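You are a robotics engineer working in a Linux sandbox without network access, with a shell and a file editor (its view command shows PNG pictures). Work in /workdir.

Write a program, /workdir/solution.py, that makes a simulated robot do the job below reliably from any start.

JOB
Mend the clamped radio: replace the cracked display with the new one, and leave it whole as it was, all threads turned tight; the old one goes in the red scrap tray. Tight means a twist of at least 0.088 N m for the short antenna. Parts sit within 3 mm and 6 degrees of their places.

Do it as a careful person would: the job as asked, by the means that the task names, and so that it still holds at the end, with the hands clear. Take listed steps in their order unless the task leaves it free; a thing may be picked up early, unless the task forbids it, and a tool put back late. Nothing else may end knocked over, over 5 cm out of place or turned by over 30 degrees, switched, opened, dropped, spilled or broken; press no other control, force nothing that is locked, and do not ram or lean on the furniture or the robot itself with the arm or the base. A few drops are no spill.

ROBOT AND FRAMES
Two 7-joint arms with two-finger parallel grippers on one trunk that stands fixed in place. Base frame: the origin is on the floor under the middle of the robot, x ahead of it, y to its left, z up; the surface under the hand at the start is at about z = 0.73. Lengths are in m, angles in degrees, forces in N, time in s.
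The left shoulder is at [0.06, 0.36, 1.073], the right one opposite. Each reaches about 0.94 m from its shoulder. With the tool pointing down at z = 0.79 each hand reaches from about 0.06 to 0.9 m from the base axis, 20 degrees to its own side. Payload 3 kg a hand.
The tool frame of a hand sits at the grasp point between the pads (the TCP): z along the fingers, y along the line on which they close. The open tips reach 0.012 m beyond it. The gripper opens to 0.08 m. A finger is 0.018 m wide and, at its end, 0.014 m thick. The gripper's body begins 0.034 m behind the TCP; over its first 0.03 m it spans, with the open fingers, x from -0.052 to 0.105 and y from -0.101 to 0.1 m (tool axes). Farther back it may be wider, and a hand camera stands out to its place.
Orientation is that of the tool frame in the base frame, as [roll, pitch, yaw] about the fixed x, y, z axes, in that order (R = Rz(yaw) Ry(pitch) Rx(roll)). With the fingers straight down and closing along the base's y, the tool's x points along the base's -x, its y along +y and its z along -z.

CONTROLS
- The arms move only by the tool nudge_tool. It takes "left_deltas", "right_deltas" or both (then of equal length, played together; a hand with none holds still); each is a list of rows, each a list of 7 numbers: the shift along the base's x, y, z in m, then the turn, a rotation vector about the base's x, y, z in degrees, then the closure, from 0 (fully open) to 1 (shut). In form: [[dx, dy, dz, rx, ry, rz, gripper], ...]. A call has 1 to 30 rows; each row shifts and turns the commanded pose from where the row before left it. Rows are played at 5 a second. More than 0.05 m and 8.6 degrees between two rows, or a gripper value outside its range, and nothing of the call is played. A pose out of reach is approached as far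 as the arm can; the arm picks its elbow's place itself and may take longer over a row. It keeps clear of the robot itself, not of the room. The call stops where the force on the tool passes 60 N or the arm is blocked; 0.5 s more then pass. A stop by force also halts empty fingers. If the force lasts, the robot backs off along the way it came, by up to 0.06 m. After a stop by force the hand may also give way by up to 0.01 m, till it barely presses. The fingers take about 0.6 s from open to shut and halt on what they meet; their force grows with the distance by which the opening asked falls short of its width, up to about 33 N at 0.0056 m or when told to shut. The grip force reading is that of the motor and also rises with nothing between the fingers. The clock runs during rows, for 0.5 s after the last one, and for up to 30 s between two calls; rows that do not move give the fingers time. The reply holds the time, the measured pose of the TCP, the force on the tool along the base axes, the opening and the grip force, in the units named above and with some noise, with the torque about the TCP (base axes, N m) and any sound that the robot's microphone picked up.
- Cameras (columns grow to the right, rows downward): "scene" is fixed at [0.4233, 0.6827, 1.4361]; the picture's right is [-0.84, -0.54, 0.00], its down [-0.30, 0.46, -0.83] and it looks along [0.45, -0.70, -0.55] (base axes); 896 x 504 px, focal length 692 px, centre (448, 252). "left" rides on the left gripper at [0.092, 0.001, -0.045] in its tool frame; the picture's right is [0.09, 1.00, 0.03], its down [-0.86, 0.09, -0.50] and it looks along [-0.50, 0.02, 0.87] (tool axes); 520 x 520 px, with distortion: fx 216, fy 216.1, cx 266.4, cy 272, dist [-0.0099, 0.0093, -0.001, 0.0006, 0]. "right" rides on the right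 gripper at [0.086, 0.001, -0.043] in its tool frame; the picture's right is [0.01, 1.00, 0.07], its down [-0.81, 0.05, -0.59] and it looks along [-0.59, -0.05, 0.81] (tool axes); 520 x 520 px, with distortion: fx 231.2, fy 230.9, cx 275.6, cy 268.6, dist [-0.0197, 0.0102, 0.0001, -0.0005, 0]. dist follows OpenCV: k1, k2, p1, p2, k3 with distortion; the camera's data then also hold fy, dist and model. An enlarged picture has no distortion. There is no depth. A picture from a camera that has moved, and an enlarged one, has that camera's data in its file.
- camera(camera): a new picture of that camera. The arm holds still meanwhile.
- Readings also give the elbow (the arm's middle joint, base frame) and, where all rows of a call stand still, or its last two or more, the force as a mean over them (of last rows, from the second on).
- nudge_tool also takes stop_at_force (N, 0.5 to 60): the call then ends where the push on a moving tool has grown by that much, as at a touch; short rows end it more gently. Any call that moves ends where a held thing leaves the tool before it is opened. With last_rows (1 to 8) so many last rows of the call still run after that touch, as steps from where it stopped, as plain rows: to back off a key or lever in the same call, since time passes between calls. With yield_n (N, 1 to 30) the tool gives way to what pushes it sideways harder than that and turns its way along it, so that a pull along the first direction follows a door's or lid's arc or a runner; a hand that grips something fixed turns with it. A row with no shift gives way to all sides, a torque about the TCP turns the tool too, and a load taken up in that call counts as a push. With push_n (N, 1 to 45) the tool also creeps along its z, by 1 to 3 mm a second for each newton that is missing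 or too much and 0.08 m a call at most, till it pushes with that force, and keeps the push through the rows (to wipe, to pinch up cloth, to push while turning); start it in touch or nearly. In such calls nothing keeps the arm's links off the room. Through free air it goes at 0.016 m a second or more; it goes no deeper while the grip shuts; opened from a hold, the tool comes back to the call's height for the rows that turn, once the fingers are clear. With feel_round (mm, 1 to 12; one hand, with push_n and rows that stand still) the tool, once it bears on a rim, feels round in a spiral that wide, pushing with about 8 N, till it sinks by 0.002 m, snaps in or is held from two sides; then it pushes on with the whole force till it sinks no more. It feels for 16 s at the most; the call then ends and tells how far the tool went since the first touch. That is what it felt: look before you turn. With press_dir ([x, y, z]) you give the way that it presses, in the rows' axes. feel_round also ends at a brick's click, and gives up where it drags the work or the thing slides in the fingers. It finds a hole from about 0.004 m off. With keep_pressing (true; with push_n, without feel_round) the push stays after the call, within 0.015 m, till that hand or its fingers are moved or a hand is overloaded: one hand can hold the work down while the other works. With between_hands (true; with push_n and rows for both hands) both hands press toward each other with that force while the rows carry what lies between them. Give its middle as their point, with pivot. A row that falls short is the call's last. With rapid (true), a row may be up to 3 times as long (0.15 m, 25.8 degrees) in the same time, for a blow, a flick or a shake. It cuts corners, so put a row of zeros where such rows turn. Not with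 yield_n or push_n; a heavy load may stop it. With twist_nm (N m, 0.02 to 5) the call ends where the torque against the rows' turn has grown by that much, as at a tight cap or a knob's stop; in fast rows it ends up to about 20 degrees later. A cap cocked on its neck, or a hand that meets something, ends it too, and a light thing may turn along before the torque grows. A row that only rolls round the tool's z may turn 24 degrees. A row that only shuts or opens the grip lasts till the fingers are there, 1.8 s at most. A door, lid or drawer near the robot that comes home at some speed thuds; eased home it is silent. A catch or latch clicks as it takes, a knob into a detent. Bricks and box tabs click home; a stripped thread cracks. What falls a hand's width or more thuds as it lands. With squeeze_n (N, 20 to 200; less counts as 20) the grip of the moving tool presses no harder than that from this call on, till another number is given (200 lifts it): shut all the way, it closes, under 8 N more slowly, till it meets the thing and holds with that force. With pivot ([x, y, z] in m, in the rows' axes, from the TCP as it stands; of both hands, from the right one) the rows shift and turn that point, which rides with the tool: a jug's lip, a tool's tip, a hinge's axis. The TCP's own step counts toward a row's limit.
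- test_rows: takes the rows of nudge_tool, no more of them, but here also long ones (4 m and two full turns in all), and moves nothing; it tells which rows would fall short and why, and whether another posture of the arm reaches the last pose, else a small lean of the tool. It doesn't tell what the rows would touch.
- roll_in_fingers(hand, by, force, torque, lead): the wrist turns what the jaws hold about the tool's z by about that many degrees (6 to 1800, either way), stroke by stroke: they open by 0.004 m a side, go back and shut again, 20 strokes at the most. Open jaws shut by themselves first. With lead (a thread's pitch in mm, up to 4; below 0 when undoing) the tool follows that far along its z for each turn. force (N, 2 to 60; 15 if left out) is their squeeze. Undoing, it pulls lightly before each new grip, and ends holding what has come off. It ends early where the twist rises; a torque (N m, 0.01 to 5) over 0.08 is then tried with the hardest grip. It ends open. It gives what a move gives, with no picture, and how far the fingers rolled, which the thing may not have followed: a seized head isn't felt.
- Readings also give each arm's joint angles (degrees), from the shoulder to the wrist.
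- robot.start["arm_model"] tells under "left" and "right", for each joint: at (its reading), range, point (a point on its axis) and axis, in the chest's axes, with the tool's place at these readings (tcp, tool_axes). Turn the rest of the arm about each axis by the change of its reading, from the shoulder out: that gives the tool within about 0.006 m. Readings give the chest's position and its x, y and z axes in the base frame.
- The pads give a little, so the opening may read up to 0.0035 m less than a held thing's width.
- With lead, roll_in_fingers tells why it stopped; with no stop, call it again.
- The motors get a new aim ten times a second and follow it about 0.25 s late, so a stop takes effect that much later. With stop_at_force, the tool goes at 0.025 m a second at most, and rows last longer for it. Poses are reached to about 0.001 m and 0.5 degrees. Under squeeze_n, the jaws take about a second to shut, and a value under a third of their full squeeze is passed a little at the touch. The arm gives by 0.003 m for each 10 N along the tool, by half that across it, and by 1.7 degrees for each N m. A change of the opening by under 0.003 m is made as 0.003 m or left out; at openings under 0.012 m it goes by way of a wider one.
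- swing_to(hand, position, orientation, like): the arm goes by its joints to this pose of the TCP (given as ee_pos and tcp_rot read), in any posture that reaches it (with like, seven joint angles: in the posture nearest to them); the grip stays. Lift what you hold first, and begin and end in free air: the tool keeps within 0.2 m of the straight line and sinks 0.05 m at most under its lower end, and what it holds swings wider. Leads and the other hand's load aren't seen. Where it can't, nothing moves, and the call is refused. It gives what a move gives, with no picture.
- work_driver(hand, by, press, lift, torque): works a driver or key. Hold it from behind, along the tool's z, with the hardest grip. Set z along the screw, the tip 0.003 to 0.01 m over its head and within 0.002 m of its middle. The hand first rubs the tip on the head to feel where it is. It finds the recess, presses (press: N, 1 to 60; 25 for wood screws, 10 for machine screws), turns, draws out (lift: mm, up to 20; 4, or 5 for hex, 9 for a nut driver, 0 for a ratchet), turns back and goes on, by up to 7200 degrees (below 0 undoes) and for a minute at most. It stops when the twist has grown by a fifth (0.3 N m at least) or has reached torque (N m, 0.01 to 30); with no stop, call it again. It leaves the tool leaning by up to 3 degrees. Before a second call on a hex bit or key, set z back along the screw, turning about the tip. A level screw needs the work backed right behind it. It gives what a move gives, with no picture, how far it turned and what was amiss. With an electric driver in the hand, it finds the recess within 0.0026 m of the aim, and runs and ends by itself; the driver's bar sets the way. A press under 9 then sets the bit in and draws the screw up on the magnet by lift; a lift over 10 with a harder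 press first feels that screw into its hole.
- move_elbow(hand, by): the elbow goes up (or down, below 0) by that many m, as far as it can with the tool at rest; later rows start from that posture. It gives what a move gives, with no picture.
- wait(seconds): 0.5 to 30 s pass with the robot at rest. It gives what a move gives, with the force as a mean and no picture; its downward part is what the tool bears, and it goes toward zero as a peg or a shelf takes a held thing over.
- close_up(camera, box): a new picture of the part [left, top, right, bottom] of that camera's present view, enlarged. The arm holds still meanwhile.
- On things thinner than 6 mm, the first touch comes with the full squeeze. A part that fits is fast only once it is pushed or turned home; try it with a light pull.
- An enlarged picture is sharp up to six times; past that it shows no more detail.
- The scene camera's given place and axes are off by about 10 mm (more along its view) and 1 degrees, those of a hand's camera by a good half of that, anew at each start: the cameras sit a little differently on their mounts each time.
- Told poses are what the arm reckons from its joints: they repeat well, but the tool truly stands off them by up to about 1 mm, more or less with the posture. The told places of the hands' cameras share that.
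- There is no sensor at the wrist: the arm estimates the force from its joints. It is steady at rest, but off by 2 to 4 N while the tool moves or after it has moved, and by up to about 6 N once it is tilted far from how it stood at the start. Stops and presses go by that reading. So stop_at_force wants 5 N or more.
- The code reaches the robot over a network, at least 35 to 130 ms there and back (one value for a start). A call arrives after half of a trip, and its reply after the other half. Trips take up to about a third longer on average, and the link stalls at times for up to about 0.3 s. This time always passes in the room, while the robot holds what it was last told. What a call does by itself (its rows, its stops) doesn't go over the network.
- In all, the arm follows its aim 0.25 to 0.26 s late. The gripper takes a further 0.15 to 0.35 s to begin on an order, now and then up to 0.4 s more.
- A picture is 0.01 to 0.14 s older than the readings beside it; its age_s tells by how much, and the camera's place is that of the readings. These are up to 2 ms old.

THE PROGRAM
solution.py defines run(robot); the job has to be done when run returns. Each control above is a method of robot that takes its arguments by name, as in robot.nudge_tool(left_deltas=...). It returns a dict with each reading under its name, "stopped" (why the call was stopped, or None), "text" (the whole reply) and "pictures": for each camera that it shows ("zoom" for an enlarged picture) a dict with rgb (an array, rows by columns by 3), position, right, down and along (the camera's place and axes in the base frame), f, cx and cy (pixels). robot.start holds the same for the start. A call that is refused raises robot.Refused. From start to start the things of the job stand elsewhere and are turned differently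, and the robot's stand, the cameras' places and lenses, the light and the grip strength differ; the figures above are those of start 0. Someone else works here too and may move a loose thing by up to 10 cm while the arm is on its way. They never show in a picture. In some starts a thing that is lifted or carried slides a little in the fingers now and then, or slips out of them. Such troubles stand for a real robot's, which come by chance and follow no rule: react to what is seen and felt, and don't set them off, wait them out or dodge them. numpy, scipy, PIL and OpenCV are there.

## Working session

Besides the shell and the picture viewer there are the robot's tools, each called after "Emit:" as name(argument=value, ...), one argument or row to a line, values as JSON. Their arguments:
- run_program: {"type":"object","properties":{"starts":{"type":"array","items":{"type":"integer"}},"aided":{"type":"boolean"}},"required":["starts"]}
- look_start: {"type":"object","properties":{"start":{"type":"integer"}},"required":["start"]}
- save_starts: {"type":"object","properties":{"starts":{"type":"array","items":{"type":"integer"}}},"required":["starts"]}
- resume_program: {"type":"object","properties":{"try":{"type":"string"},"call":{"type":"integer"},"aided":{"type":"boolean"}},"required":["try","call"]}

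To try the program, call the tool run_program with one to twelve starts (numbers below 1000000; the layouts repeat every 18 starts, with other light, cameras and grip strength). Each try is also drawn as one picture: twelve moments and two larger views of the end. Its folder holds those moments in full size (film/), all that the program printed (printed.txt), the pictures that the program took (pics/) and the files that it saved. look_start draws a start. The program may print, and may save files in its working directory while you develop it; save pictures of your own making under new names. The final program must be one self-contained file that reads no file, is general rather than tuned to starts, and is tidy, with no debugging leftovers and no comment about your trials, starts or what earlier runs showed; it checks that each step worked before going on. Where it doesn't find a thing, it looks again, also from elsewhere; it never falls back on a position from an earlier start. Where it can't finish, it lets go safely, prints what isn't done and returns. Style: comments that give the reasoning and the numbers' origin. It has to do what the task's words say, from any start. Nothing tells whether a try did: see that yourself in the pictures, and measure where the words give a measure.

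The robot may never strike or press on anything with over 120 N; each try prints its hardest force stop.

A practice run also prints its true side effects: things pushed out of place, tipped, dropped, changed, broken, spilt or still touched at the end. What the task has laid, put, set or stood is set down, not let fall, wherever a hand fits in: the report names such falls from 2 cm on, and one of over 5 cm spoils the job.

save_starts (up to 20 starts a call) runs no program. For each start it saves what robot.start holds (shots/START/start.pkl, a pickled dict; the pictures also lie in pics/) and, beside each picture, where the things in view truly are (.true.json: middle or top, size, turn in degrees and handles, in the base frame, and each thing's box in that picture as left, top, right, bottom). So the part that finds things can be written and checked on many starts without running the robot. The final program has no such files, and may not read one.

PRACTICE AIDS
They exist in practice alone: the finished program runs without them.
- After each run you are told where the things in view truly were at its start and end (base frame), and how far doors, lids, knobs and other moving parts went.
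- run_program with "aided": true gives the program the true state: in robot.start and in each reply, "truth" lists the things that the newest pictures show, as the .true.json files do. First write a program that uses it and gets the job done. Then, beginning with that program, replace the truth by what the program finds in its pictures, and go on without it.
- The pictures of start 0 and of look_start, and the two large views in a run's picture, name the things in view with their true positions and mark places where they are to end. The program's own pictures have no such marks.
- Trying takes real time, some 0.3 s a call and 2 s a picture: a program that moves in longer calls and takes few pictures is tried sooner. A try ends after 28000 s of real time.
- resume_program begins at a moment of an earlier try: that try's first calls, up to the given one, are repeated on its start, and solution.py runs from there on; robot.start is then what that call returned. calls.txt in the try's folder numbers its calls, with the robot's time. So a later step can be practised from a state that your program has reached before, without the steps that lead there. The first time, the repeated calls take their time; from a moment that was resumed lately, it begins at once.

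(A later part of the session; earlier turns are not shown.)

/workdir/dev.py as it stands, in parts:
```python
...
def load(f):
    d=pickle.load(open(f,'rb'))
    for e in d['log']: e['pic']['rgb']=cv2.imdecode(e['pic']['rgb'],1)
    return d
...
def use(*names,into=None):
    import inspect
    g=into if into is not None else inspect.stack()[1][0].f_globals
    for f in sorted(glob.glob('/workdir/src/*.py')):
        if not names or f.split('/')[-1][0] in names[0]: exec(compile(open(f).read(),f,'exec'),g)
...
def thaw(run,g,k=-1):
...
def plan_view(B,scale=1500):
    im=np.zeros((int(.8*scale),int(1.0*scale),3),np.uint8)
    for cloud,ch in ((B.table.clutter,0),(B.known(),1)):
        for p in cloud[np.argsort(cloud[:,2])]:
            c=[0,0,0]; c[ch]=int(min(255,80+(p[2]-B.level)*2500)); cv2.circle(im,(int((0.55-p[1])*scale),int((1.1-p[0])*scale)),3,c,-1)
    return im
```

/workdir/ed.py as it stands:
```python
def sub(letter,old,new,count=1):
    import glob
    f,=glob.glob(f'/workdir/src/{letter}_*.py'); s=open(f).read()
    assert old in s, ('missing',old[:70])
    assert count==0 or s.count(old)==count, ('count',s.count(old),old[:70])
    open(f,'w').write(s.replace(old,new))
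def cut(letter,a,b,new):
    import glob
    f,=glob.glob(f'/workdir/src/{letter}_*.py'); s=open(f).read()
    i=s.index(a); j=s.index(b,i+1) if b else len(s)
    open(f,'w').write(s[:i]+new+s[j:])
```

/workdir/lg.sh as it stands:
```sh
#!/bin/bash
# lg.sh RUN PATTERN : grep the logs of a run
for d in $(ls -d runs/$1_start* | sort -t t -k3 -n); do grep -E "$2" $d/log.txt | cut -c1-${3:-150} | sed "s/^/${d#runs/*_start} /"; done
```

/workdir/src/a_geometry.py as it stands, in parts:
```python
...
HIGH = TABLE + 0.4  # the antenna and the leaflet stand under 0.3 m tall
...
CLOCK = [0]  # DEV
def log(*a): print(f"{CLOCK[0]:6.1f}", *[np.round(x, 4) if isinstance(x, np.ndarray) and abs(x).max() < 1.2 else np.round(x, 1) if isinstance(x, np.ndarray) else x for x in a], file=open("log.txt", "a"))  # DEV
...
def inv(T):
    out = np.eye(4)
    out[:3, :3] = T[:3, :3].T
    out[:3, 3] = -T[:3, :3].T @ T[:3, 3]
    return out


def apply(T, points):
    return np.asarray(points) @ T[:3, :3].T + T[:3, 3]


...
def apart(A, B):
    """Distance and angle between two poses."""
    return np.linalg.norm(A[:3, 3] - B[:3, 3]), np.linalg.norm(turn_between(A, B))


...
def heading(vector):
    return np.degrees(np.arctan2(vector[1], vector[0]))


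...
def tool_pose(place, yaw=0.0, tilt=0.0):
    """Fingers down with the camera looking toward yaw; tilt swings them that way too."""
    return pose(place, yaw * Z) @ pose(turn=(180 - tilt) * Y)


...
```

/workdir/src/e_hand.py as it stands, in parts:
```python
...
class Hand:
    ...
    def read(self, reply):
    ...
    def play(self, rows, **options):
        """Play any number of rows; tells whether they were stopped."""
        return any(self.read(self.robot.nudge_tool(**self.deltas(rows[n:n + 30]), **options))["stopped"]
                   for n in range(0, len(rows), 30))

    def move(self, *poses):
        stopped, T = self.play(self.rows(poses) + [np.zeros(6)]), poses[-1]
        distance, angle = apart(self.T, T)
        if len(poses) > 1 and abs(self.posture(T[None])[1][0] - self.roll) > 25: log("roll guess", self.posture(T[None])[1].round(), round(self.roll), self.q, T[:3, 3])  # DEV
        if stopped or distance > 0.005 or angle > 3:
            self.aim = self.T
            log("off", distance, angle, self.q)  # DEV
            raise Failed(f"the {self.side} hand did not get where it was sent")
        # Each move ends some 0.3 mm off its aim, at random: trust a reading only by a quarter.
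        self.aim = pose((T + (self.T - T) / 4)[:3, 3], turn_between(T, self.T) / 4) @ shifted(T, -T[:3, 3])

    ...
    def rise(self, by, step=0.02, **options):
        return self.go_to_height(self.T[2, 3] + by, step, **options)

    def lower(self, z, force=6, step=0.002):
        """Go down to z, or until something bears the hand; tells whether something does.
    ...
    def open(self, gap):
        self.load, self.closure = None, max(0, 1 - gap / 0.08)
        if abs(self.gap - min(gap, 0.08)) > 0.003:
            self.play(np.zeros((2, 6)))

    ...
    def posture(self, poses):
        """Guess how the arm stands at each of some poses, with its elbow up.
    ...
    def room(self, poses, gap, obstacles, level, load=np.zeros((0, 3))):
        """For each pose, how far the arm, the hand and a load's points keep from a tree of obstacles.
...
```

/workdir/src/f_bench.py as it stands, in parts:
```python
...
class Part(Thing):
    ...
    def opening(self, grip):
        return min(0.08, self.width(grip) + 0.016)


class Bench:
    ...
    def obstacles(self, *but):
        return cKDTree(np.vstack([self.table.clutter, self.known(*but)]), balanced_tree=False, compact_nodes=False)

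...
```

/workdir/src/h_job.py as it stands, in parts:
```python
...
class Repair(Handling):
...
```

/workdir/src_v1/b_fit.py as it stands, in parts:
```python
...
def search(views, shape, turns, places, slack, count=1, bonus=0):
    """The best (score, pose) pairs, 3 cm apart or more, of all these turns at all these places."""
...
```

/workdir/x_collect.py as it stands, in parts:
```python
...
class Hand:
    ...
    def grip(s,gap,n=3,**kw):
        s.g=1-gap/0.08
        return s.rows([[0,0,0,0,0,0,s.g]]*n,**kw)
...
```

View /tmp/v.png

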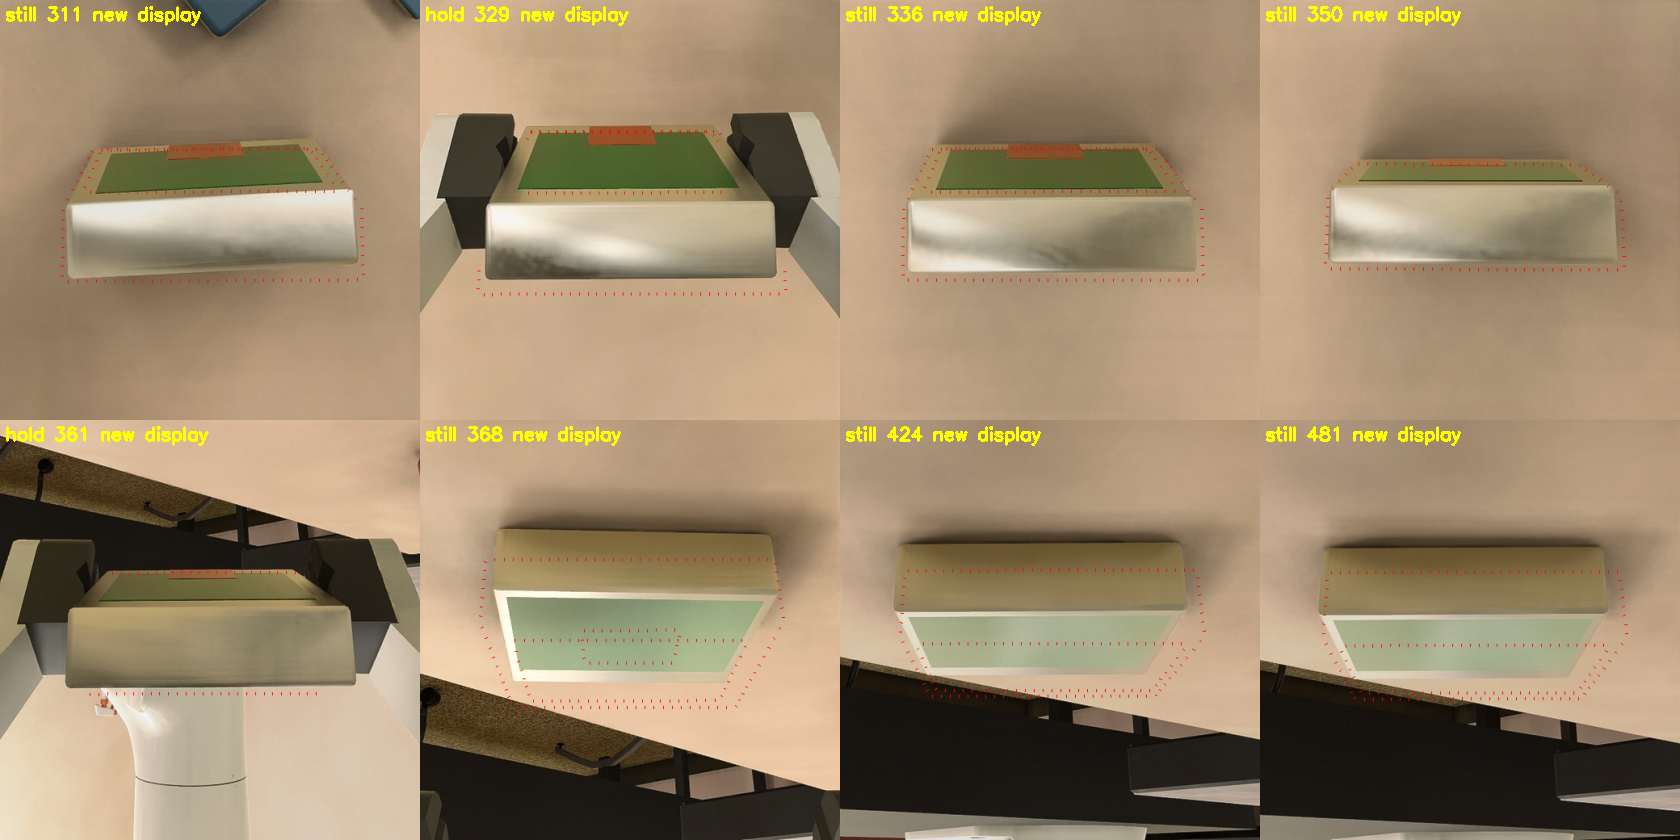

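```bash
cd /workdir && python - <<'E'
import json,glob,re,numpy as np
f=sorted(glob.glob('shots/3/pics/*.true.json')+glob.glob('shots/3/*.true.json'));print(f)
print(open(f[0]).read()[:1800])
E
./lg.sh 021 'slide|hold|roll|press|NEG|set down|still|off' | grep -v "^3 " | grep -v "take off" | cut -c1-130 | head -120
```

```text
['shots/3/pics/000_left.true.json', 'shots/3/pics/000_right.true.json', 'shots/3/pics/000_scene.true.json']
{"time_s": 0.0, "things": [{"name": "new display", "centre": [0.681, 0.127, 0.746], "size": [0.042, 0.011, 0.04], "yaw": 142.0, "tilt": 0, "foot_top_z": [0.726, 0.766], "box": [164, 199, 182, 221]}, {"name": "radio housing", "centre": [0.618, 0.053, 0.82], "size": [0.06, 0.039, 0.121], "yaw": -92.0, "tilt": 0, "foot_top_z": [0.76, 0.881], "box": [66, 176, 145, 218]}, {"name": "channel knob", "centre": [0.625, 0.05, 0.891], "size": [0.014, 0.014, 0.02], "yaw": -92.0, "tilt": 0, "foot_top_z": [0.881, 0.902], "box": [78, 206, 94, 217]}, {"name": "volume knob", "centre": [0.624, 0.032, 0.89], "size": [0.018, 0.018, 0.017], "yaw": -92.0, "tilt": 0, "foot_top_z": [0.881, 0.899], "box": [66, 204, 83, 218]}, {"name": "short antenna", "centre": [0.626, 0.073, 0.924], "size": [0.016, 0.016, 0.087], "yaw": -92.0, "tilt": 0, "foot_top_z": [0.881, 0.968], "box": [60, 205, 109, 237]}, {"name": "cracked display", "centre": [0.611, 0.053, 0.851], "size": [0.042, 0.011, 0.04], "yaw": -92.0, "tilt": 0, "foot_top_z": [0.83, 0.871], "box": [89, 190, 105, 192]}, {"name": "red scrap tray", "top": [0.503, -0.098, 0.729], "size": [0.094, 0.076], "yaw": 93.0}, {"name": "brush cap", "centre": [0.573, 0.377, 0.744], "size": [0.026, 0.026, 0.037], "yaw": 66.0, "tilt": 0, "foot_top_z": [0.726, 0.763], "box": [273, 153, 287, 170]}, {"name": "swab tube", "centre": [0.629,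 0.46, 0.758], "size": [0.027, 0.027, 0.065], "yaw": -44.0, "tilt": 0, "foot_top_z": [0.726, 0.791], "box": [308, 179, 325, 199]}, {"name": "dusting brush", "centre": [0.573, 0.497, 0.763], "size": [0.027, 0.027, 0.075], "yaw": -110.0, "tilt": 0, "foot_top_z": [0.726, 0.801], "box": [329, 154, 349, 171]}]}
5  160.2 roll {} -920.0 0.0244 [ 0.4 -0.3  2. ]
5  191.9 !! None it has come off its thread and is still held [0.7242 0.0845 0.932 ]
5  191.9 roll {} -370.0 0.0139 [ 0.3 -1.2  7.3]
5  193.9 hold antenna 0.64 [-0.3941  0.0815 -0.9561] [-0.0319  0.0197 -0.    ]
5  200.5 hold antenna 0.6 [0.0617 0.0893 0.021 ] [ 0.0397 -0.0784  0.    ]
5  205.5 set down antenna -2.5
5  208.2 still antenna 0.82 [-0.2909  0.4554  0.    ] 0.0
5  220.7 hold volume knob 0.81 [0.1519 0.0495 0.6772] [-0.0041 -0.0126  0.    ]
5  226.1 hold volume knob 0.73 [ 0.1139 -0.0041 -0.0612] [-0.0035 -0.0083  0.    ]
5  231.2 set down volume knob -3.5
5  233.7 still volume knob 0.9 [-1.5  2.5  0. ] 0.0
5  247.1 hold channel knob 0.83 [0.7881 0.0313 0.4141] [-0.0001 -0.0075 -0.    ]
5  252.0 hold channel knob 0.96 [-0.3893 -0.0183  0.1554] [ 0.0019 -0.007  -0.    ]
5  257.1 set down channel knob -3.2
5  259.6 still channel knob 0.92 [-0.7  1.4  0. ] 0.0
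5  280.6 hold housing 0.67 [ 0.6454  0.2247 -0.4624] [-0.0973  0.0498 -0.0351]
5  285.1 hold housing 0.7 [ 0.083  -0.0969 -0.0159] [0.0613 0.0136 0.1278]
5  290.1 set down housing -0.7
5  293.0 still housing 0.85 [-0.3061 -0.1573  0.    ] 0.2
5  309.2 hold cracked display 0.7 [ 3.6 -1.  -1.3] [ 0.1 -2.2  0.3]
5  313.3 hold cracked display 0.74 [-2.2  0.8  1.8] [-0.1  3.4 -0.3]
5  318.2 set down cracked display -0.2
5  320.4 still cracked display 0.69 [ 0.2168 -0.7848  0.    ] 0.4
5  342.0 still cracked display 0.78 [ 3.3 -1.5  0. ] 0.9
5  360.0 still scrap tray 0.55 [-1.  -3.6  0. ] 0.3
5  360.0 hold cracked display 0.88 [ 3.9  0.  -2.2] [-0.0437 -0.6227  0.0628]
5  365.2 set down cracked display -0.7
5  367.7 still cracked display 0.73 [-2.1 -0.3  0. ] 0.4
5  373.2 roll guess [-8.] -39 [20.1, -43.1, -44.8, 145.4, -28.4, 51.3, -5.7] [ 0.45   -0.5578  1.12  ]
8  162.8 roll {} -921.0 0.0226 [ 0.4 -0.8  3.2]
8  195.1 !! None it has come off its thread and is still held [0.6083 0.1314 0.9033]
8  195.1 roll {} -380.0 0.0133 [-0.3 -0.6  9.3]
8  197.1 hold antenna 0.68 [ 2.   0.1 -0.8] [ 0.0355 -0.0007 -0.    ]
8  205.2 roll guess [-13.] 24 [129.4, -23.0, -138.4, 150.4, -52.1, 19.2, -20.8] [0.4609 0.3482 0.7864]
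8  205.2 hold antenna 0.75 [-0.0707 -0.0532  0.059 ] [-0.0542 -0.0737  0.    ]
8  209.8 set down antenna -0.2
8  212.5 still antenna 0.92 [ 0.4747 -0.7391  0.    ] 0.0
8  216.2 roll guess [-15.] 14 [153.5, -42.9, -122.3, 110.6, -46.0, 53.1, -31.2] [0.6115 0.0919 0.8842]
8  224.6 hold volume knob 0.72 [-1.9 -0.1  1.6] [-0.001  -0.0029 -0.    ]
8  229.4 roll guess [4.] 54 [142.0, -38.9, -135.4, 141.4, -72.1, 27.6, 9.5] [0.4591 0.2217 0.7451]
8  229.4 hold volume knob 0.84 [ 0.4736 -0.0072 -0.2026] [-0.0012 -0.0068 -0.    ]
8  234.3 set down volume knob -3.4
8  236.7 still volume knob 0.85 [-1.  2.  0.] 0.0
8  239.8 roll guess [-16.] 18 [144.4, -51.0, -112.3, 111.5, -56.6, 59.8, -27.0] [0.6101 0.1105 0.8869]
8  249.7 hold channel knob 0.74 [0.0737 0.0873 0.8223] [-0.0025 -0.0107 -0.    ]
8  254.1 roll guess [-32.] 18 [129.5, -53.9, -125.0, 130.5, -77.3, 42.5, -27.4] [0.5299 0.2499 0.7442]
8  254.1 hold channel knob 0.96 [-0.958  -0.0367  0.3675] [-0.0014 -0.0045 -0.    ]
8  259.1 set down channel knob -2.7
8  261.3 still channel knob 0.92 [-0.0329  0.4334  0.    ] 0.0
8  266.0 roll guess [74.] 103 [152.5, -41.0, -124.7, 114.2, -45.1, 49.3, 57.6] [0.6033 0.1117 0.868 ]
8  283.4 hold housing 0.79 [ 1.4  0.7 -0.3] [-0.292  -0.1427  0.1063]
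8  287.9 roll guess [4.] 45 [119.8, -50.9, -115.5, 123.4, -63.7, 51.2, -0.4] [0.601  0.3187 0.8275]
8  287.9 hold housing 0.68 [-0.0399  0.0046  0.0255] [-0.0403 -0.0199 -0.0492]
8  292.6 set down housing -0.6
8  295.2 still housing 0.93 [0.415  0.2734 0.    ] 0.1
8  298.5 roll guess [74.] 108 [147.8, -46.2, -119.0, 115.5, -53.3, 52.1, 62.6] [0.5926 0.1109 0.8587]
8  312.0 hold cracked display 0.75 [ 1.3 -0.   1.3] [0.1011 0.9862 0.0119]
8  319.1 roll guess [-79.] -37 [163.8, -75.8, -112.3, 104.5, -79.7, 65.4, -81.6] [ 0.512  -0.0561  0.7668]
8  319.1 still scrap tray 0.66 [-6.6 -3.8  0. ] 0.2
8  319.1 hold cracked display 0.78 [ 0.124   0.0013 -0.1871] [ 0.1111 -0.5118  0.1252]
8  324.1 set down cracked display -2.4
8  326.5 still cracked display 0.92 [-0.8936  0.6363  0.    ] 0.4
8  333.1 roll guess [8.] 62 [48.0, -74.2, -58.3, 141.9, -60.9, 76.3, 16.6] [0.45  0.558 1.12 ]
8  345.7 still new display 0.65 [-2.  -4.4  0. ] 0.4
8  360.1 hold new display 0.78 [-1.5  0.4  1.1] [-0.2214  0.8972 -0.0468]
8  365.0 set down new display -0.3
8  367.5 still new display 0.88 [-2.9  0.2  0. ] 0.2
8  382.2 roll guess [-131.] -80 [133.5, -77.5, -108.1, 133.2, -92.9, 68.7, -124.7] [0.4534 0.0988 0.7621]
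8  382.2 still new display 0.82 [-3.6  0.2  0. ] 0.3
8  398.1 roll guess [74.] 110 [140.4, -52.0, -107.6, 115.0, -58.9, 61.5, 65.3] [0.5926 0.1109 0.8949]
8  398.1 hold new display 0.73 [0.8557 0.0792 1.1082] [-0.1515  1.0877 -0.3213]
8  406.2 slide new display [0. 0.] [-0.9 -0.8 -0.8]
8  409.8 still new display 0.67 [-2.4 -0.8  0. ] 0.3
8  413.3 roll guess [4.] 47 [114.6, -58.6, -108.4, 123.4, -70.4, 59.1, 2.2] [0.6001 0.3202 0.8362]
8  413.3 still housing 0.94 [ 0.3065 -0.0797  0.    ] 0.1
8  425.7 roll guess [74.] 104 [139.5, -43.8, -105.0, 112.2, -48.3, 64.2, 59.4] [0.6013 0.1117 0.96  ]
8  425.7 hold housing 0.78 [-0.1878  0.4079  0.0563] [-0.1371  0.1252 -0.176 ]
8  438.2 slide housing [0. 0.] [ 0.2 -0.3 -0.1]
8  441.9 still housing 0.71 [ 0.2693 -0.0236  0.    ] 0.3
8  446.6 roll guess [-32.] 20 [124.5, -61.5, -119.5, 129.9, -83.6, 50.5, -25.3] [0.5304 0.2496 0.7425]
8  446.6 still channel knob 0.95 [-0.0711  0.4549  0.    ] 0.0
8  458.8 roll guess [-16.] 20 [142.2, -57.9, -108.4, 110.8, -63.0, 63.8, -24.8] [0.6095 0.1101 0.8757]
8  458.8 hold channel knob 0.9 [-0.9322 -0.0298  1.0688] [-0.0005 -0.0018  0.    ]
8  464.5 slide channel knob [0. 0.] [ 0.1 -0.4  0.8]
8  473.5 press channel knob 25 1.6 3.3
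8  480.0 press channel knob 48 0.2 5.0
8  480.8 still channel knob 0.95 [ 0.2207 -0.2175  0.    ] 0.0
8  484.2 roll guess [4.] 60 [128.2, -53.5, -123.0, 139.7, -85.7, 42.8, 14.6] [0.4601 0.2197 0.7398]
8  484.2 still volume knob 0.87 [-1.1  2.2  0. ] 0.0
8  495.4 roll guess [-15.] 21 [146.5, -56.3, -111.1, 108.9, -61.2, 62.3, -24.0] [0.6109 0.0901 0.8747]
8  495.4 hold volume knob 0.75 [ 0.2 -0.   1.3] [-0.0001 -0.0022  0.    ]
8  499.4 slide volume knob [0. 0.] [0.6 0.5 9.4]
8  503.9 slide volume knob [0.4 0.7] [0.5 0.3 9. ]
8  508.2 slide volume knob [0.8 0. ] [0.5 0.2 8.9]
8  512.5 slide volume knob [ 0.4 -0.7] [ 0.6 -0.3  9.3]
8  518.3 slide volume knob [-0.4  0.7] [-0.3  0.5  1.4]
8  527.5 press volume knob 25 2.3 2.0
8  533.5 press volume knob 48 1.0 4.3
8  534.3 still volume knob 0.67 [-0.0724  0.5256  0.    ] 0.0
8  538.1 roll guess [-14.] 37 [98.4, -44.4, -110.2, 148.3, -75.4, 42.6, -8.4] [0.4594 0.3512 0.805 ]
8  538.1 still antenna 0.91 [ 0.2956 -0.9385  0.    ] 0.0
8  551.2 roll guess [-18.] 16 [138.2, -49.4, -107.1, 113.5, -54.9, 62.1, -29.0] [0.6082 0.1344 0.9181]
8  551.2 hold antenna 0.5 [ 0.8496  0.0501 -0.1361] [ 0.0503  0.     -0.    ]
8  555.3 slide antenna [0. 0.] [-0.3 -1.2  3.5]
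8  619.1 roll {'torque': 0.1} 1060.0 0.0221 [-0.4 -3.8  1. ]
8  642.3 roll {'torque': 0.1} 64.0 0.0223 [ 1.3 -3.2  0.9]
8  654.4 roll {'torque': 0.14} 11.0 0.0222 [ 1.3 -3.7  0.9]
8  658.2 still antenna 0.18 [ 0.2 -3.   0. ] 0.0
8  664.9 roll guess [8.] 52 [35.5, -56.5, -54.8, 143.5, -45.8, 61.0, 6.7] [0.45  0.558 1.12 ]
9  153.1 roll {} -890.0 0.0227 [0.2 0.1 2.7]
9  183.9 !! None it has come off its thread and is still held [0.6941 0.0631 0.9472]
9  183.9 roll {} -340.0 0.0135 [-0.2 -1.3  9.5]
9  185.9 hold antenna 0.64 [-0.4314  0.0605 -0.1567] [ 0.0076 -0.0762  0.    ]
9  191.9 hold antenna 0.71 [ 0.404  -0.0071 -0.474 ] [ 0.0397 -0.0148 -0.    ]
9  196.6 set down antenna -0.6
9  199.2 still antenna 0.81 [-1.088   0.0077  0.    ] 0.0
9  211.2 hold volume knob 0.74 [-0.1  0.   1.5] [-0.0015  0.0058  0.    ]
9  215.7 hold volume knob 0.81 [-0.0218 -0.0056  0.0149] [-0.0012  0.002  -0.    ]
9  220.6 set down volume knob -2.5
9  222.8 still volume knob 0.91 [-0.9444  0.9648  0.    ] 0.0
```

```bash
cd /workdir && python - <<'E'
import json,glob,re,numpy as np
T={}
for d in sorted(glob.glob('shots/*'),key=lambda d:int(d.split('/')[1])):
    n=int(d.split('/')[1]); th={}
    for f in glob.glob(d+'/pics/*.true.json'):
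        for t in json.load(open(f))['things']: th[t['name']]=t
    T[n]=th
    if 'radio housing' in th and 'new display' in th:
        h,nd=th['radio housing'],th['new display']; a=th.get('short antenna',{})
        print(n,h['size'],nd['size'],a.get('size'),round(h['foot_top_z'][0]-nd['foot_top_z'][0],3),nd['tilt'],th.get('red scrap tray',{}).get('size'), round(a['foot_top_z'][1]-nd['foot_top_z'][0],3) if a else None)
for f in sorted(glob.glob('runs/0[12]*/log.txt')+glob.glob('runs/01[47]*/printed.txt')):
    n=int(re.search(r'start(\d+)',f).group(1)); L=[l for l in open(f) if ' radio 0' in l]
    if len(L)>=2 and 'new display' in T.get(n,{}):
        print(f,T[n]['new display']['foot_top_z'][0],T[n]['radio housing']['centre'][:2],L[0].strip()[5:],'|',L[1].strip()[5:])
E
```

```text
0 [0.062, 0.04, 0.122] [0.043, 0.011, 0.041] [0.017, 0.017, 0.088] 0.034 0 [0.09, 0.085] 0.244
1 [0.062, 0.04, 0.122] [0.044, 0.011, 0.041] [0.017, 0.017, 0.087] 0.035 0 [0.093, 0.086] 0.243
2 [0.059, 0.038, 0.111] [0.042, 0.01, 0.037] [0.016, 0.016, 0.079] 0.031 0 [0.087, 0.078] 0.222
3 [0.06, 0.039, 0.121] [0.042, 0.011, 0.04] [0.016, 0.016, 0.087] 0.034 0 [0.094, 0.076] 0.242
4 [0.059, 0.038, 0.127] [0.042, 0.01, 0.042] [0.016, 0.016, 0.091] 0.036 0 [0.088, 0.083] 0.253
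5 [0.062, 0.04, 0.112] [0.043, 0.011, 0.037] [0.017, 0.017, 0.08] 0.031 0 [0.089, 0.086] 0.223
8 [0.059, 0.038, 0.112] [0.042, 0.01, 0.037] [0.016, 0.016, 0.081] 0.032 0 [0.089, 0.078] 0.224
9 [0.06, 0.039, 0.111] [0.042, 0.011, 0.037] [0.016, 0.016, 0.08] 0.032 0 [0.095, 0.084] 0.223
10 [0.06, 0.039, 0.113] [0.042, 0.011, 0.038] [0.016, 0.016, 0.081] 0.032 0 [0.096, 0.087] 0.226
11 [0.06, 0.039, 0.125] [0.042, 0.011, 0.042] [0.016, 0.016, 0.09] 0.036 0 [0.09, 0.076] 0.25
12 [0.062, 0.04, 0.116] [0.044, 0.011, 0.039] [0.017, 0.017, 0.083] 0.033 0 [0.092, 0.078] 0.231
14 [0.06, 0.039, 0.115] [0.042, 0.011, 0.038] [0.016, 0.016, 0.083] 0.032 0 [0.093, 0.084] 0.23
15 [0.059, 0.038, 0.117] [0.041, 0.01, 0.039] [0.016, 0.016, 0.084] 0.033 0 [0.092, 0.084] 0.235
16 [0.06, 0.039, 0.123] [0.042, 0.011, 0.041] [0.016, 0.016, 0.088] 0.035 0 [0.097, 0.076] 0.245
17 [0.062, 0.04, 0.122] [0.043, 0.011, 0.041] [0.017, 0.017, 0.088] 0.034 0 [0.093, 0.084] 0.245
18 [0.062, 0.04, 0.122] [0.043, 0.011, 0.041] [0.017, 0.017, 0.088] 0.034 0 [0.09, 0.085] 0.244
19 [0.062, 0.04, 0.122] [0.044, 0.011, 0.041] [0.017, 0.017, 0.087] 0.035 0 [0.093, 0.086] 0.243
20 [0.059, 0.038, 0.111] [0.042, 0.01, 0.037] [0.016, 0.016, 0.079] 0.031 0 [0.087, 0.078] 0.221
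21 [0.06, 0.039, 0.121] [0.042, 0.011, 0.04] [0.016, 0.016, 0.087] 0.034 0 [0.094, 0.076] 0.242
22 [0.059, 0.038, 0.127] [0.042, 0.01, 0.042] [0.016, 0.016, 0.091] 0.036 0 [0.088, 0.083] 0.253
23 [0.062, 0.04, 0.112] [0.043, 0.011, 0.037] [0.017, 0.017, 0.08] 0.031 0 [0.089, 0.086] 0.223
25 [0.059, 0.038, 0.12] [0.041, 0.01, 0.04] [0.016, 0.016, 0.086] 0.034 0 [0.092, 0.086] 0.241
26 [0.059, 0.038, 0.112] [0.042, 0.01, 0.037] [0.016, 0.016, 0.081] 0.032 0 [0.089, 0.078] 0.224
27 [0.06, 0.039, 0.111] [0.042, 0.011, 0.037] [0.016, 0.016, 0.08] 0.032 0 [0.095, 0.084] 0.223
28 [0.06, 0.039, 0.113] [0.042, 0.011, 0.038] [0.016, 0.016, 0.081] 0.032 0 [0.096, 0.087] 0.226
29 [0.06, 0.039, 0.125] [0.042, 0.011, 0.042] [0.016, 0.016, 0.09] 0.036 0 [0.09, 0.076] 0.25
30 [0.062, 0.04, 0.116] [0.044, 0.011, 0.039] [0.017, 0.017, 0.083] 0.033 0 [0.092, 0.078] 0.231
31 [0.058, 0.038, 0.113] [0.041, 0.01, 0.038] [0.016, 0.016, 0.081] 0.032 0 [0.089, 0.081] 0.226
32 [0.06, 0.039, 0.115] [0.042, 0.011, 0.038] [0.016, 0.016, 0.083] 0.032 0 [0.093, 0.084] 0.23
33 [0.059, 0.038, 0.117] [0.041, 0.01, 0.039] [0.016, 0.016, 0.084] 0.033 0 [0.092, 0.084] 0.235
34 [0.06, 0.039, 0.123] [0.042, 0.011, 0.041] [0.016, 0.016, 0.088] 0.035 0 [0.097, 0.076] 0.245
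35 [0.062, 0.04, 0.122] [0.043, 0.011, 0.041] [0.017, 0.017, 0.088] 0.034 0 [0.093, 0.084] 0.245
36 [0.062, 0.04, 0.122] [0.043, 0.011, 0.041] [0.017, 0.017, 0.088] 0.034 0 [0.09, 0.085] 0.244
54 [0.062, 0.04, 0.122] [0.043, 0.011, 0.041] [0.017, 0.017, 0.088] 0.034 0 [0.09, 0.085] 0.244
runs/014_start12/printed.txt 0.685 [0.751, 0.077] radio 0.66 [0.7506 0.0773 0.6883] [1.0188 1.0188 0.9425] | radio 0.71 [0.7512 0.0772 0.6853] 11.3 [1.0405 1.0405 0.9583]
runs/014_start14/printed.txt 0.726 [0.683, 0.189] radio 0.71 [0.6834 0.1897 0.7304] [0.9685 0.9685 0.9371] | radio 0.78 [0.6831 0.1895 0.7277] 9.2 [0.9953 0.9953 0.9505]
runs/017_start0/log.txt 0.73 [0.699, 0.078] radio 0.69 [0.6985 0.0771 0.733 ] [1.013  1.013  1.0022] | radio 0.71 [0.6986 0.0774 0.73  ] 2.9 [1.0319 1.0319 1.0158]
runs/017_start1/log.txt 0.722 [0.71, 0.104] radio 0.63 [0.7099 0.1033 0.7267] [1.0059 1.0059 0.9909] | radio 0.76 [0.7097 0.1035 0.7237] 8.4 [1.038 1.038 1.004]
runs/017_start2/log.txt 0.715 [0.627, 0.117] radio 0.52 [0.6277 0.1193 0.715 ] [0.9757 0.9757 0.9177] | radio 0.65 [0.6278 0.118  0.7136] 1.0 [0.9934 0.9934 0.9301]
runs/017_start3/log.txt 0.726 [0.618, 0.053] radio 0.62 [0.6192 0.0524 0.7291] [0.9957 0.9957 0.9834] | radio 0.64 [0.6185 0.0523 0.7283] -1.2 [1.0036 1.0036 0.9904]
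runs/017_start4/log.txt 0.728 [0.558, 0.008] radio 0.77 [0.5583 0.0078 0.731 ] [0.9751 0.9751 1.0385] | radio 0.77 [0.5581 0.0078 0.7294] -2.0 [0.9884 0.9884 1.0456]
runs/017_start5/log.txt 0.724 [0.712, 0.068] radio 0.58 [0.7126 0.0675 0.7274] [0.998  0.998  0.9171] | radio 0.77 [0.7125 0.0674 0.7264] -14.7 [1.0291 1.0291 0.9184]
runs/017_start8/log.txt 0.692 [0.603, 0.111] radio 0.63 [0.604  0.111  0.6953] [0.9611 0.9611 0.9174] | radio 0.77 [0.6029 0.1111 0.6948] 4.3 [0.9794 0.9794 0.9165]
runs/017_start9/log.txt 0.736 [0.691, 0.044] radio 0.62 [0.6915 0.044  0.7383] [0.9751 0.9751 0.9062] | radio 0.82 [0.6914 0.0434 0.7367] 10.5 [0.9984 0.9984 0.9213]
runs/020_start0/log.txt 0.73 [0.699, 0.078] radio 0.67 [0.6985 0.0777 0.7322] [1.0088 1.0088 1.0028] | radio 0.79 [0.6988 0.0776 0.731 ] 2.8 [1.0334 1.0334 1.01  ]
runs/020_start5/log.txt 0.724 [0.712, 0.068] radio 0.57 [0.7121 0.0672 0.7273] [0.9937 0.9937 0.917 ] | radio 0.73 [0.7123 0.067  0.7253] -14.6 [1.03   1.03   0.9265]
runs/021_start3/log.txt 0.726 [0.618, 0.053] radio 0.59 [0.6192 0.053  0.7304] [0.9939 0.9939 0.9746] | radio 0.78 [0.619  0.0525 0.7299] -1.3 [1.0025 1.0025 0.9805]
runs/021_start5/log.txt 0.724 [0.712, 0.068] radio 0.55 [0.7118 0.0672 0.7258] [0.9928 0.9928 0.9168] | radio 0.73 [0.7122 0.0671 0.7276] -14.8 [1.0311 1.0311 0.9076]
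runs/021_start8/log.txt 0.692 [0.603, 0.111] radio 0.67 [0.6038 0.1116 0.695 ] [0.9644 0.9644 0.9133] | radio 0.75 [0.6033 0.1117 0.6942] 4.3 [0.9825 0.9825 0.9152]
runs/021_start9/log.txt 0.736 [0.691, 0.044] radio 0.65 [0.6915 0.0444 0.7403] [0.9723 0.9723 0.907 ] | radio 0.72 [0.6913 0.0435 0.7383] 10.4 [0.9971 0.9971 0.914 ]
```

```bash
cd /workdir
tail -8 runs/021_start5/log.txt | cut -c1-200; grep -E "candidate|locate" runs/021_start5/log.txt; cat > t_p.py <<'E'
from dev import *
use('abcdefgh')
B=thaw('runs/021_start5',globals())
cv2.imwrite('/tmp/p.png',plan_view(B,1000)[...,::-1])
part=B.parts['new display']; print(part.T, B.radio)
ob=B.obstacles(part)
for hand in (B.left,B.right):
  for yaw in [heading(axis) + turn for axis in part.T[:3, :2].T if abs(axis[2]) < 0.3 for turn in (-90, 90)]:
    poses=np.array([tool_pose(apply(part.T,part.grip[2,3]*Z),yaw,t) for t in range(-60,31,10)])
    gap=part.opening(inv(part.T)@poses[0])
    print(hand.side,round(yaw),round(gap,3),'ease',hand.posture(poses)[0].round(1),'room',(hand.room(poses,gap,ob,B.level)*1000).round())
E
python t_p.py
```

```text
 350.7 placing cracked display right [ 0.8105 -0.0315  0.7639] [ -0. -10.   0.]
 360.0 still scrap tray 0.55 [-1.  -3.6  0. ] 0.3
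 360.0 hold cracked display 0.88 [ 3.9  0.  -2.2] [-0.0437 -0.6227  0.0628]
 365.2 set down cracked display -0.7
 367.7 still cracked display 0.73 [-2.1 -0.3  0. ] 0.4
 367.7 ===== fit the new display
 373.2 roll guess [-8.] -39 [20.1, -43.1, -44.8, 145.4, -28.4, 51.3, -5.7] [ 0.45   -0.5578  1.12  ]
 373.2 carry new display 0 inf
  44.3 locate scrap tray 0.52 [ 0.8105 -0.0315  0.7276]
  74.8   candidate new display 0.22 5 [0.7471 0.3889 0.7492] [-0.003  1.     0.   ] 0
  74.8   candidate new display 0.25 5 [ 0.6839 -0.136   0.7276] [0. 0. 1.] -60
  74.8   candidate new display 0.7 4 [ 0.7283 -0.0496  0.7276] [0. 0. 1.] -86
  74.8   candidate new display 0.2 4 [0.9395 0.4456 0.7492] [-0.13    0.9915  0.    ] 7
  74.8   candidate new display 0.12 4 [0.9271 0.2957 0.7332] [ 0.243 -0.97   0.   ] -76
  74.8 locate new display 0.7 [ 0.7283 -0.0496  0.7276]
[[ 0.0678  0.9977  0.      0.7283]
 [-0.9977  0.0678  0.     -0.0496]
 [ 0.      0.      1.      0.7276]
 [ 0.      0.      0.      1.    ]] [[ 0.9669  0.255   0.      0.7122]
 [-0.255   0.9669  0.      0.0671]
 [ 0.      0.      1.      0.7276]
 [ 0.      0.      0.      1.    ]]
left -176 0.027 ease [ 0.   0.6  1.   1.   1.   1.   0.3 -0.6 -1.7 -2.8] room [ -6. -10. -14. -16. -19. -21. -25. -16.  -7. -12.]
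left 4 0.027 ease [-6.  -5.  -3.9 -2.8 -1.7 -0.6  0.3  1.   1.   1. ] room [-16. -13.  -2.   2.  -7. -16. -25. -21. -19. -16.]
left -86 0.059 ease [-4.5 -3.7 -2.8 -2.  -1.2 -0.4  0.3  0.9  1.   1. ] room [-17.  -7.   3.   2.  -7. -23. -24. -21. -19. -31.]
left 94 0.059 ease [ 0.5  0.9  0.9  0.4 -0.  -0.3 -0.6 -0.8 -1.2 -2. ] room [-41. -47. -49. -31.  -8.   2.   2.   2.   2.   2.]
right -176 0.027 ease [-0.4 -0.1  0.6  1.   1.   1.   1.   0.8 -0.4 -1.6] room [ -6. -10. -14. -16. -19. -21. -25. -16.  -7. -12.]
right 4 0.027 ease [-5.2 -4.1 -2.9 -1.6 -0.4  0.8  1.   1.   1.   1. ] room [-16. -13.  -2.   2.  -7. -16. -25. -21. -19. -16.]
right -86 0.059 ease [ 0.8  1.   1.   1.   0.6  0.2 -0.1 -0.4 -0.6 -0.7] room [-17.  -7.   3.   2.  -7. -23. -24. -21. -19. -31.]
right 94 0.059 ease [-1.7 -1.  -0.3  0.3  0.9  1.   1.   1.   1.   1. ] room [-41. -47. -49. -31.  -8.   2.   2.   2.   2.   2.]
```

View /tmp/p.png

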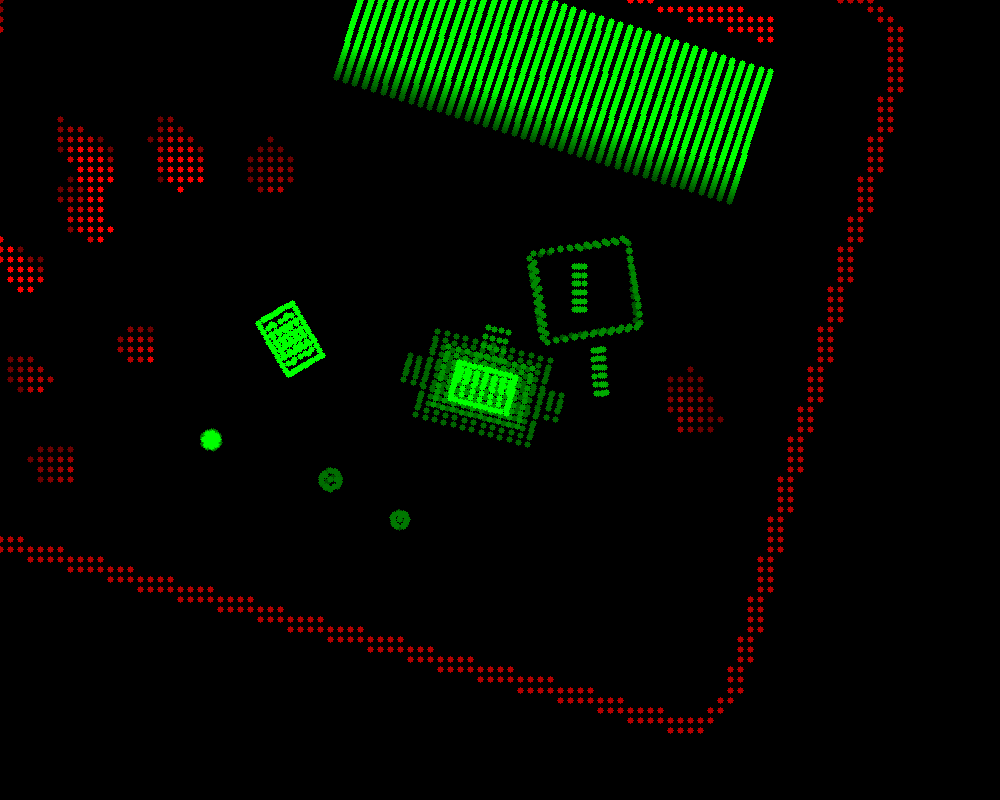

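View /workdir/runs/021_start5/film.png

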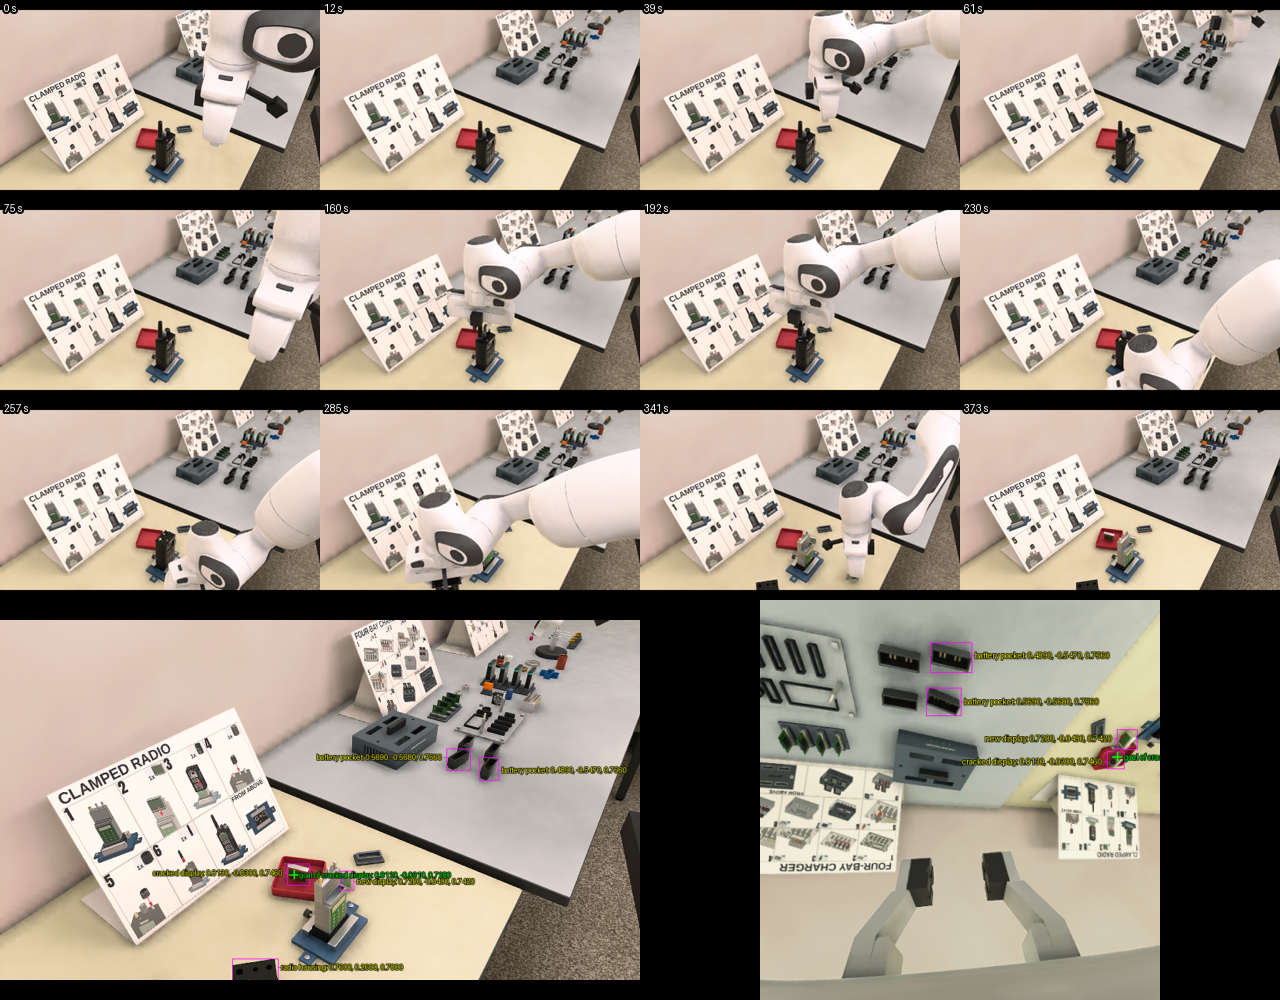

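```bash
cd /workdir && cat build.py && cat > x_elbow.py <<'E'

def run(robot):
    B = Repair(robot); h = B.left
    def show(tag, r=None):
        print(tag, round(CLOCK[0],1), h.q, (h.T[:3,3]*1000).round(1), r and (r.get('left_elbow'), r['stopped']))
    def up(by=0.3):
        show('before')
        try:
            r = h.read(robot.move_elbow(hand='left', by=by)); show('elbow', r); log(r['text'])
        except robot.Refused as e: print('refused', e)
        h.play(np.zeros((1,6))); show('still')
    for place, yaw, tilt in [((0.45,0.558),0,20)]+B.STATIONS:
        h.move(tool_pose((*place, HIGH), yaw, tilt)); show('st')
    h.move(tool_pose((0.61,0.11,1.0), -90)); up()
    h.move(tool_pose((0.46,0.348,1.0), -45),tool_pose((0.46,0.348,0.8), -45)); up(); up(0.05)
    h.open(0)
    for k in range(2):
        h.lower(0.66, step=0.003); print('touch', h.T[2,3]-0.012); h.rise(0.01)
    h.move(tool_pose((0.46,0.348,1.0), -45),tool_pose((0.61,0.11,1.0), -90)); up()
    h.move(tool_pose((0.45,0.03,1.0), -135, 25)); up()
    h.move(h.rest); up()
    h.move(tool_pose((0.61,0.11,1.0), 0)); show('x')
    q=list(h.q); q[0]+=q[2]; q[2]=0
    r=h.read(robot.swing_to(hand='left',position=list(h.T[:3,3]),orientation=list(Rotation.from_matrix(h.T[:3,:3]).as_euler('xyz',degrees=True)),like=q)); show('swing',r); log(r['text'])
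    print(robot.start['arm_model']['left']['range'])
E
python build.py x_elbow.py
```

```text
import glob,sys
s=''.join(open(f).read() for f in sorted(glob.glob('/workdir/src/*.py')))
if 'final' in sys.argv: s=''.join(l for l in s.splitlines(True) if not l.rstrip().endswith('# DEV'))
for a in sys.argv[1:]:
    if a.endswith('.py'): s+='\n\n'+open(a).read()
compile(s,'solution.py','exec'); open('/workdir/solution.py','w').write(s); print(len(s.splitlines()),'lines')
1601 lines
```

Emit:
run_program(
  starts=[8],
)

```text
start 8: the program crashed; ended at 11 s after 5 calls; force stops 0; side effects: none; picture: runs/022_start8/film.png
truly, at the start (base frame, m): new display middle [0.824, -0.046, 0.71], turned -46.0 degrees; radio housing middle [0.603, 0.111, 0.78], turned -86.0 degrees; channel knob middle [0.61, 0.109, 0.846], turned -86.0 degrees; volume knob middle [0.612, 0.091, 0.844], turned -86.0 degrees; short antenna middle [0.609, 0.131, 0.876], turned -86.0 degrees; cracked display middle [0.596, 0.11, 0.808], turned -86.0 degrees; red scrap tray top [0.507, -0.059, 0.696], turned -117.0 degrees; scrap tray middle [0.507, -0.059, 0.703], turned -117.0 degrees; swab tube middle [0.545, 0.444, 0.725], turned -86.0 degrees; battery pocket middle [0.609, -0.425, 0.75], turned -120.0 degrees; brush cap middle [0.483, 0.47, 0.711], turned 144.0 degrees; tube cap middle [0.37, 0.44, 0.701], turned 75.0 degrees; dusting brush middle [0.589, 0.502, 0.73], turned -74.0 degrees
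truly, at the end (base frame, m): new display middle [0.824, -0.046, 0.71], turned -46.0 degrees; radio housing middle [0.603, 0.111, 0.78], turned -86.0 degrees; channel knob middle [0.61, 0.109, 0.846], turned -86.0 degrees; volume knob middle [0.612, 0.091, 0.844], turned -86.0 degrees; short antenna middle [0.609, 0.131, 0.876], turned -86.0 degrees; cracked display middle [0.596, 0.11, 0.808], turned -86.0 degrees; red scrap tray top [0.507, -0.059, 0.696], turned -117.0 degrees; scrap tray middle [0.507, -0.059, 0.703], turned -117.0 degrees; battery pocket middle [0.609, -0.425, 0.75], turned -120.0 degrees
st 2.4 [-6.8, -32.7, -21.5, 146.9, -3.3, 46.2, -24.9] [ 449.6  559.  1120.2] None
st 4.8 [8.3, -27.2, 6.6, 138.6, 3.1, 68.6, -2.1] [ 449.9  250.2 1120.3] None
st 7.2 [7.3, 20.8, 2.5, 83.0, -0.8, 76.5, -60.1] [ 720.2  250.7 1120.4] None
st 9.6 [26.7, 33.5, 2.6, 61.6, -0.1, 94.7, 9.0] [ 659.9   30.5 1120.5] None
Traceback (most recent call last):
  File "solution.py", line 1589, in run
    h.move(tool_pose((*place, HIGH), yaw, tilt)); show('st')
    ~~~~~~^^^^^^^^^^^^^^^^^^^^^^^^^^^^^^^^^^^^^^
  File "solution.py", line 711, in move
    raise Failed(f"the {self.side} hand did not get where it was sent")
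<run_path>.Failed: the left hand did not get where it was sent
```

```bash
cd /workdir && cat runs/022_start8/log.txt; tail -3 runs/022_start8/calls.txt | cut -c1-600
```

```text
  11.4 off 0.005070502933634896 1.3758816238719305 [33.7, 1.3, 4.9, 109.7, 0.6, 68.6, 39.5]
3 7.2 s nudge_tool
4 9.6 s nudge_tool
5 11.4 s nudge_tool
```

```bash
cd /workdir && python - <<'E'
from ed import *
sub('e','''        distance, angle = apart(self.T, T)
        if len(poses) > 1 and''','''        if not stopped and apart(self.T, T)[0] > 0.0015:  # after fast rows the arm is still settling
            log("settle", apart(self.T, T))  # DEV
            self.play(np.zeros((4, 6)))
        distance, angle = apart(self.T, T)
        if len(poses) > 1 and''')
E
python build.py x_elbow.py
```

```text
1604 lines
```

Emit:
run_program(
  starts=[8],
)

```text
start 8: the program crashed; ended at 13 s after 6 calls; force stops 0; side effects: none; picture: runs/023_start8/film.png
truly, at the start (base frame, m): new display middle [0.824, -0.046, 0.71], turned -46.0 degrees; radio housing middle [0.603, 0.111, 0.78], turned -86.0 degrees; channel knob middle [0.61, 0.109, 0.846], turned -86.0 degrees; volume knob middle [0.612, 0.091, 0.844], turned -86.0 degrees; short antenna middle [0.609, 0.131, 0.876], turned -86.0 degrees; cracked display middle [0.596, 0.11, 0.808], turned -86.0 degrees; red scrap tray top [0.507, -0.059, 0.696], turned -117.0 degrees; scrap tray middle [0.507, -0.059, 0.703], turned -117.0 degrees; swab tube middle [0.545, 0.444, 0.725], turned -86.0 degrees; battery pocket middle [0.609, -0.425, 0.75], turned -120.0 degrees; brush cap middle [0.483, 0.47, 0.711], turned 144.0 degrees; tube cap middle [0.37, 0.44, 0.701], turned 75.0 degrees; dusting brush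 middle [0.589, 0.502, 0.73], turned -74.0 degrees
truly, at the end (base frame, m): new display middle [0.824, -0.046, 0.71], turned -46.0 degrees; radio housing middle [0.603, 0.111, 0.78], turned -86.0 degrees; channel knob middle [0.61, 0.109, 0.846], turned -86.0 degrees; volume knob middle [0.612, 0.091, 0.844], turned -86.0 degrees; short antenna middle [0.609, 0.131, 0.876], turned -86.0 degrees; cracked display middle [0.596, 0.11, 0.808], turned -86.0 degrees; red scrap tray top [0.507, -0.059, 0.696], turned -117.0 degrees; scrap tray middle [0.507, -0.059, 0.703], turned -117.0 degrees; battery pocket middle [0.609, -0.425, 0.75], turned -120.0 degrees
st 2.4 [-6.8, -32.7, -21.5, 146.9, -3.3, 46.2, -24.9] [ 449.6  559.  1120.2] None
st 4.8 [8.3, -27.2, 6.6, 138.6, 3.1, 68.6, -2.1] [ 449.9  250.2 1120.3] None
st 7.2 [7.3, 20.8, 2.5, 83.0, -0.8, 76.5, -60.1] [ 720.2  250.7 1120.4] None
st 9.6 [26.7, 33.5, 2.6, 61.6, -0.1, 94.7, 9.0] [ 659.9   30.5 1120.5] None
Traceback (most recent call last):
  File "solution.py", line 1592, in run
    h.move(tool_pose((*place, HIGH), yaw, tilt)); show('st')
    ~~~~~~^^^^^^^^^^^^^^^^^^^^^^^^^^^^^^^^^^^^^^
  File "solution.py", line 714, in move
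    raise Failed(f"the {self.side} hand did not get where it was sent")
<run_path>.Failed: the left hand did not get where it was sent
```

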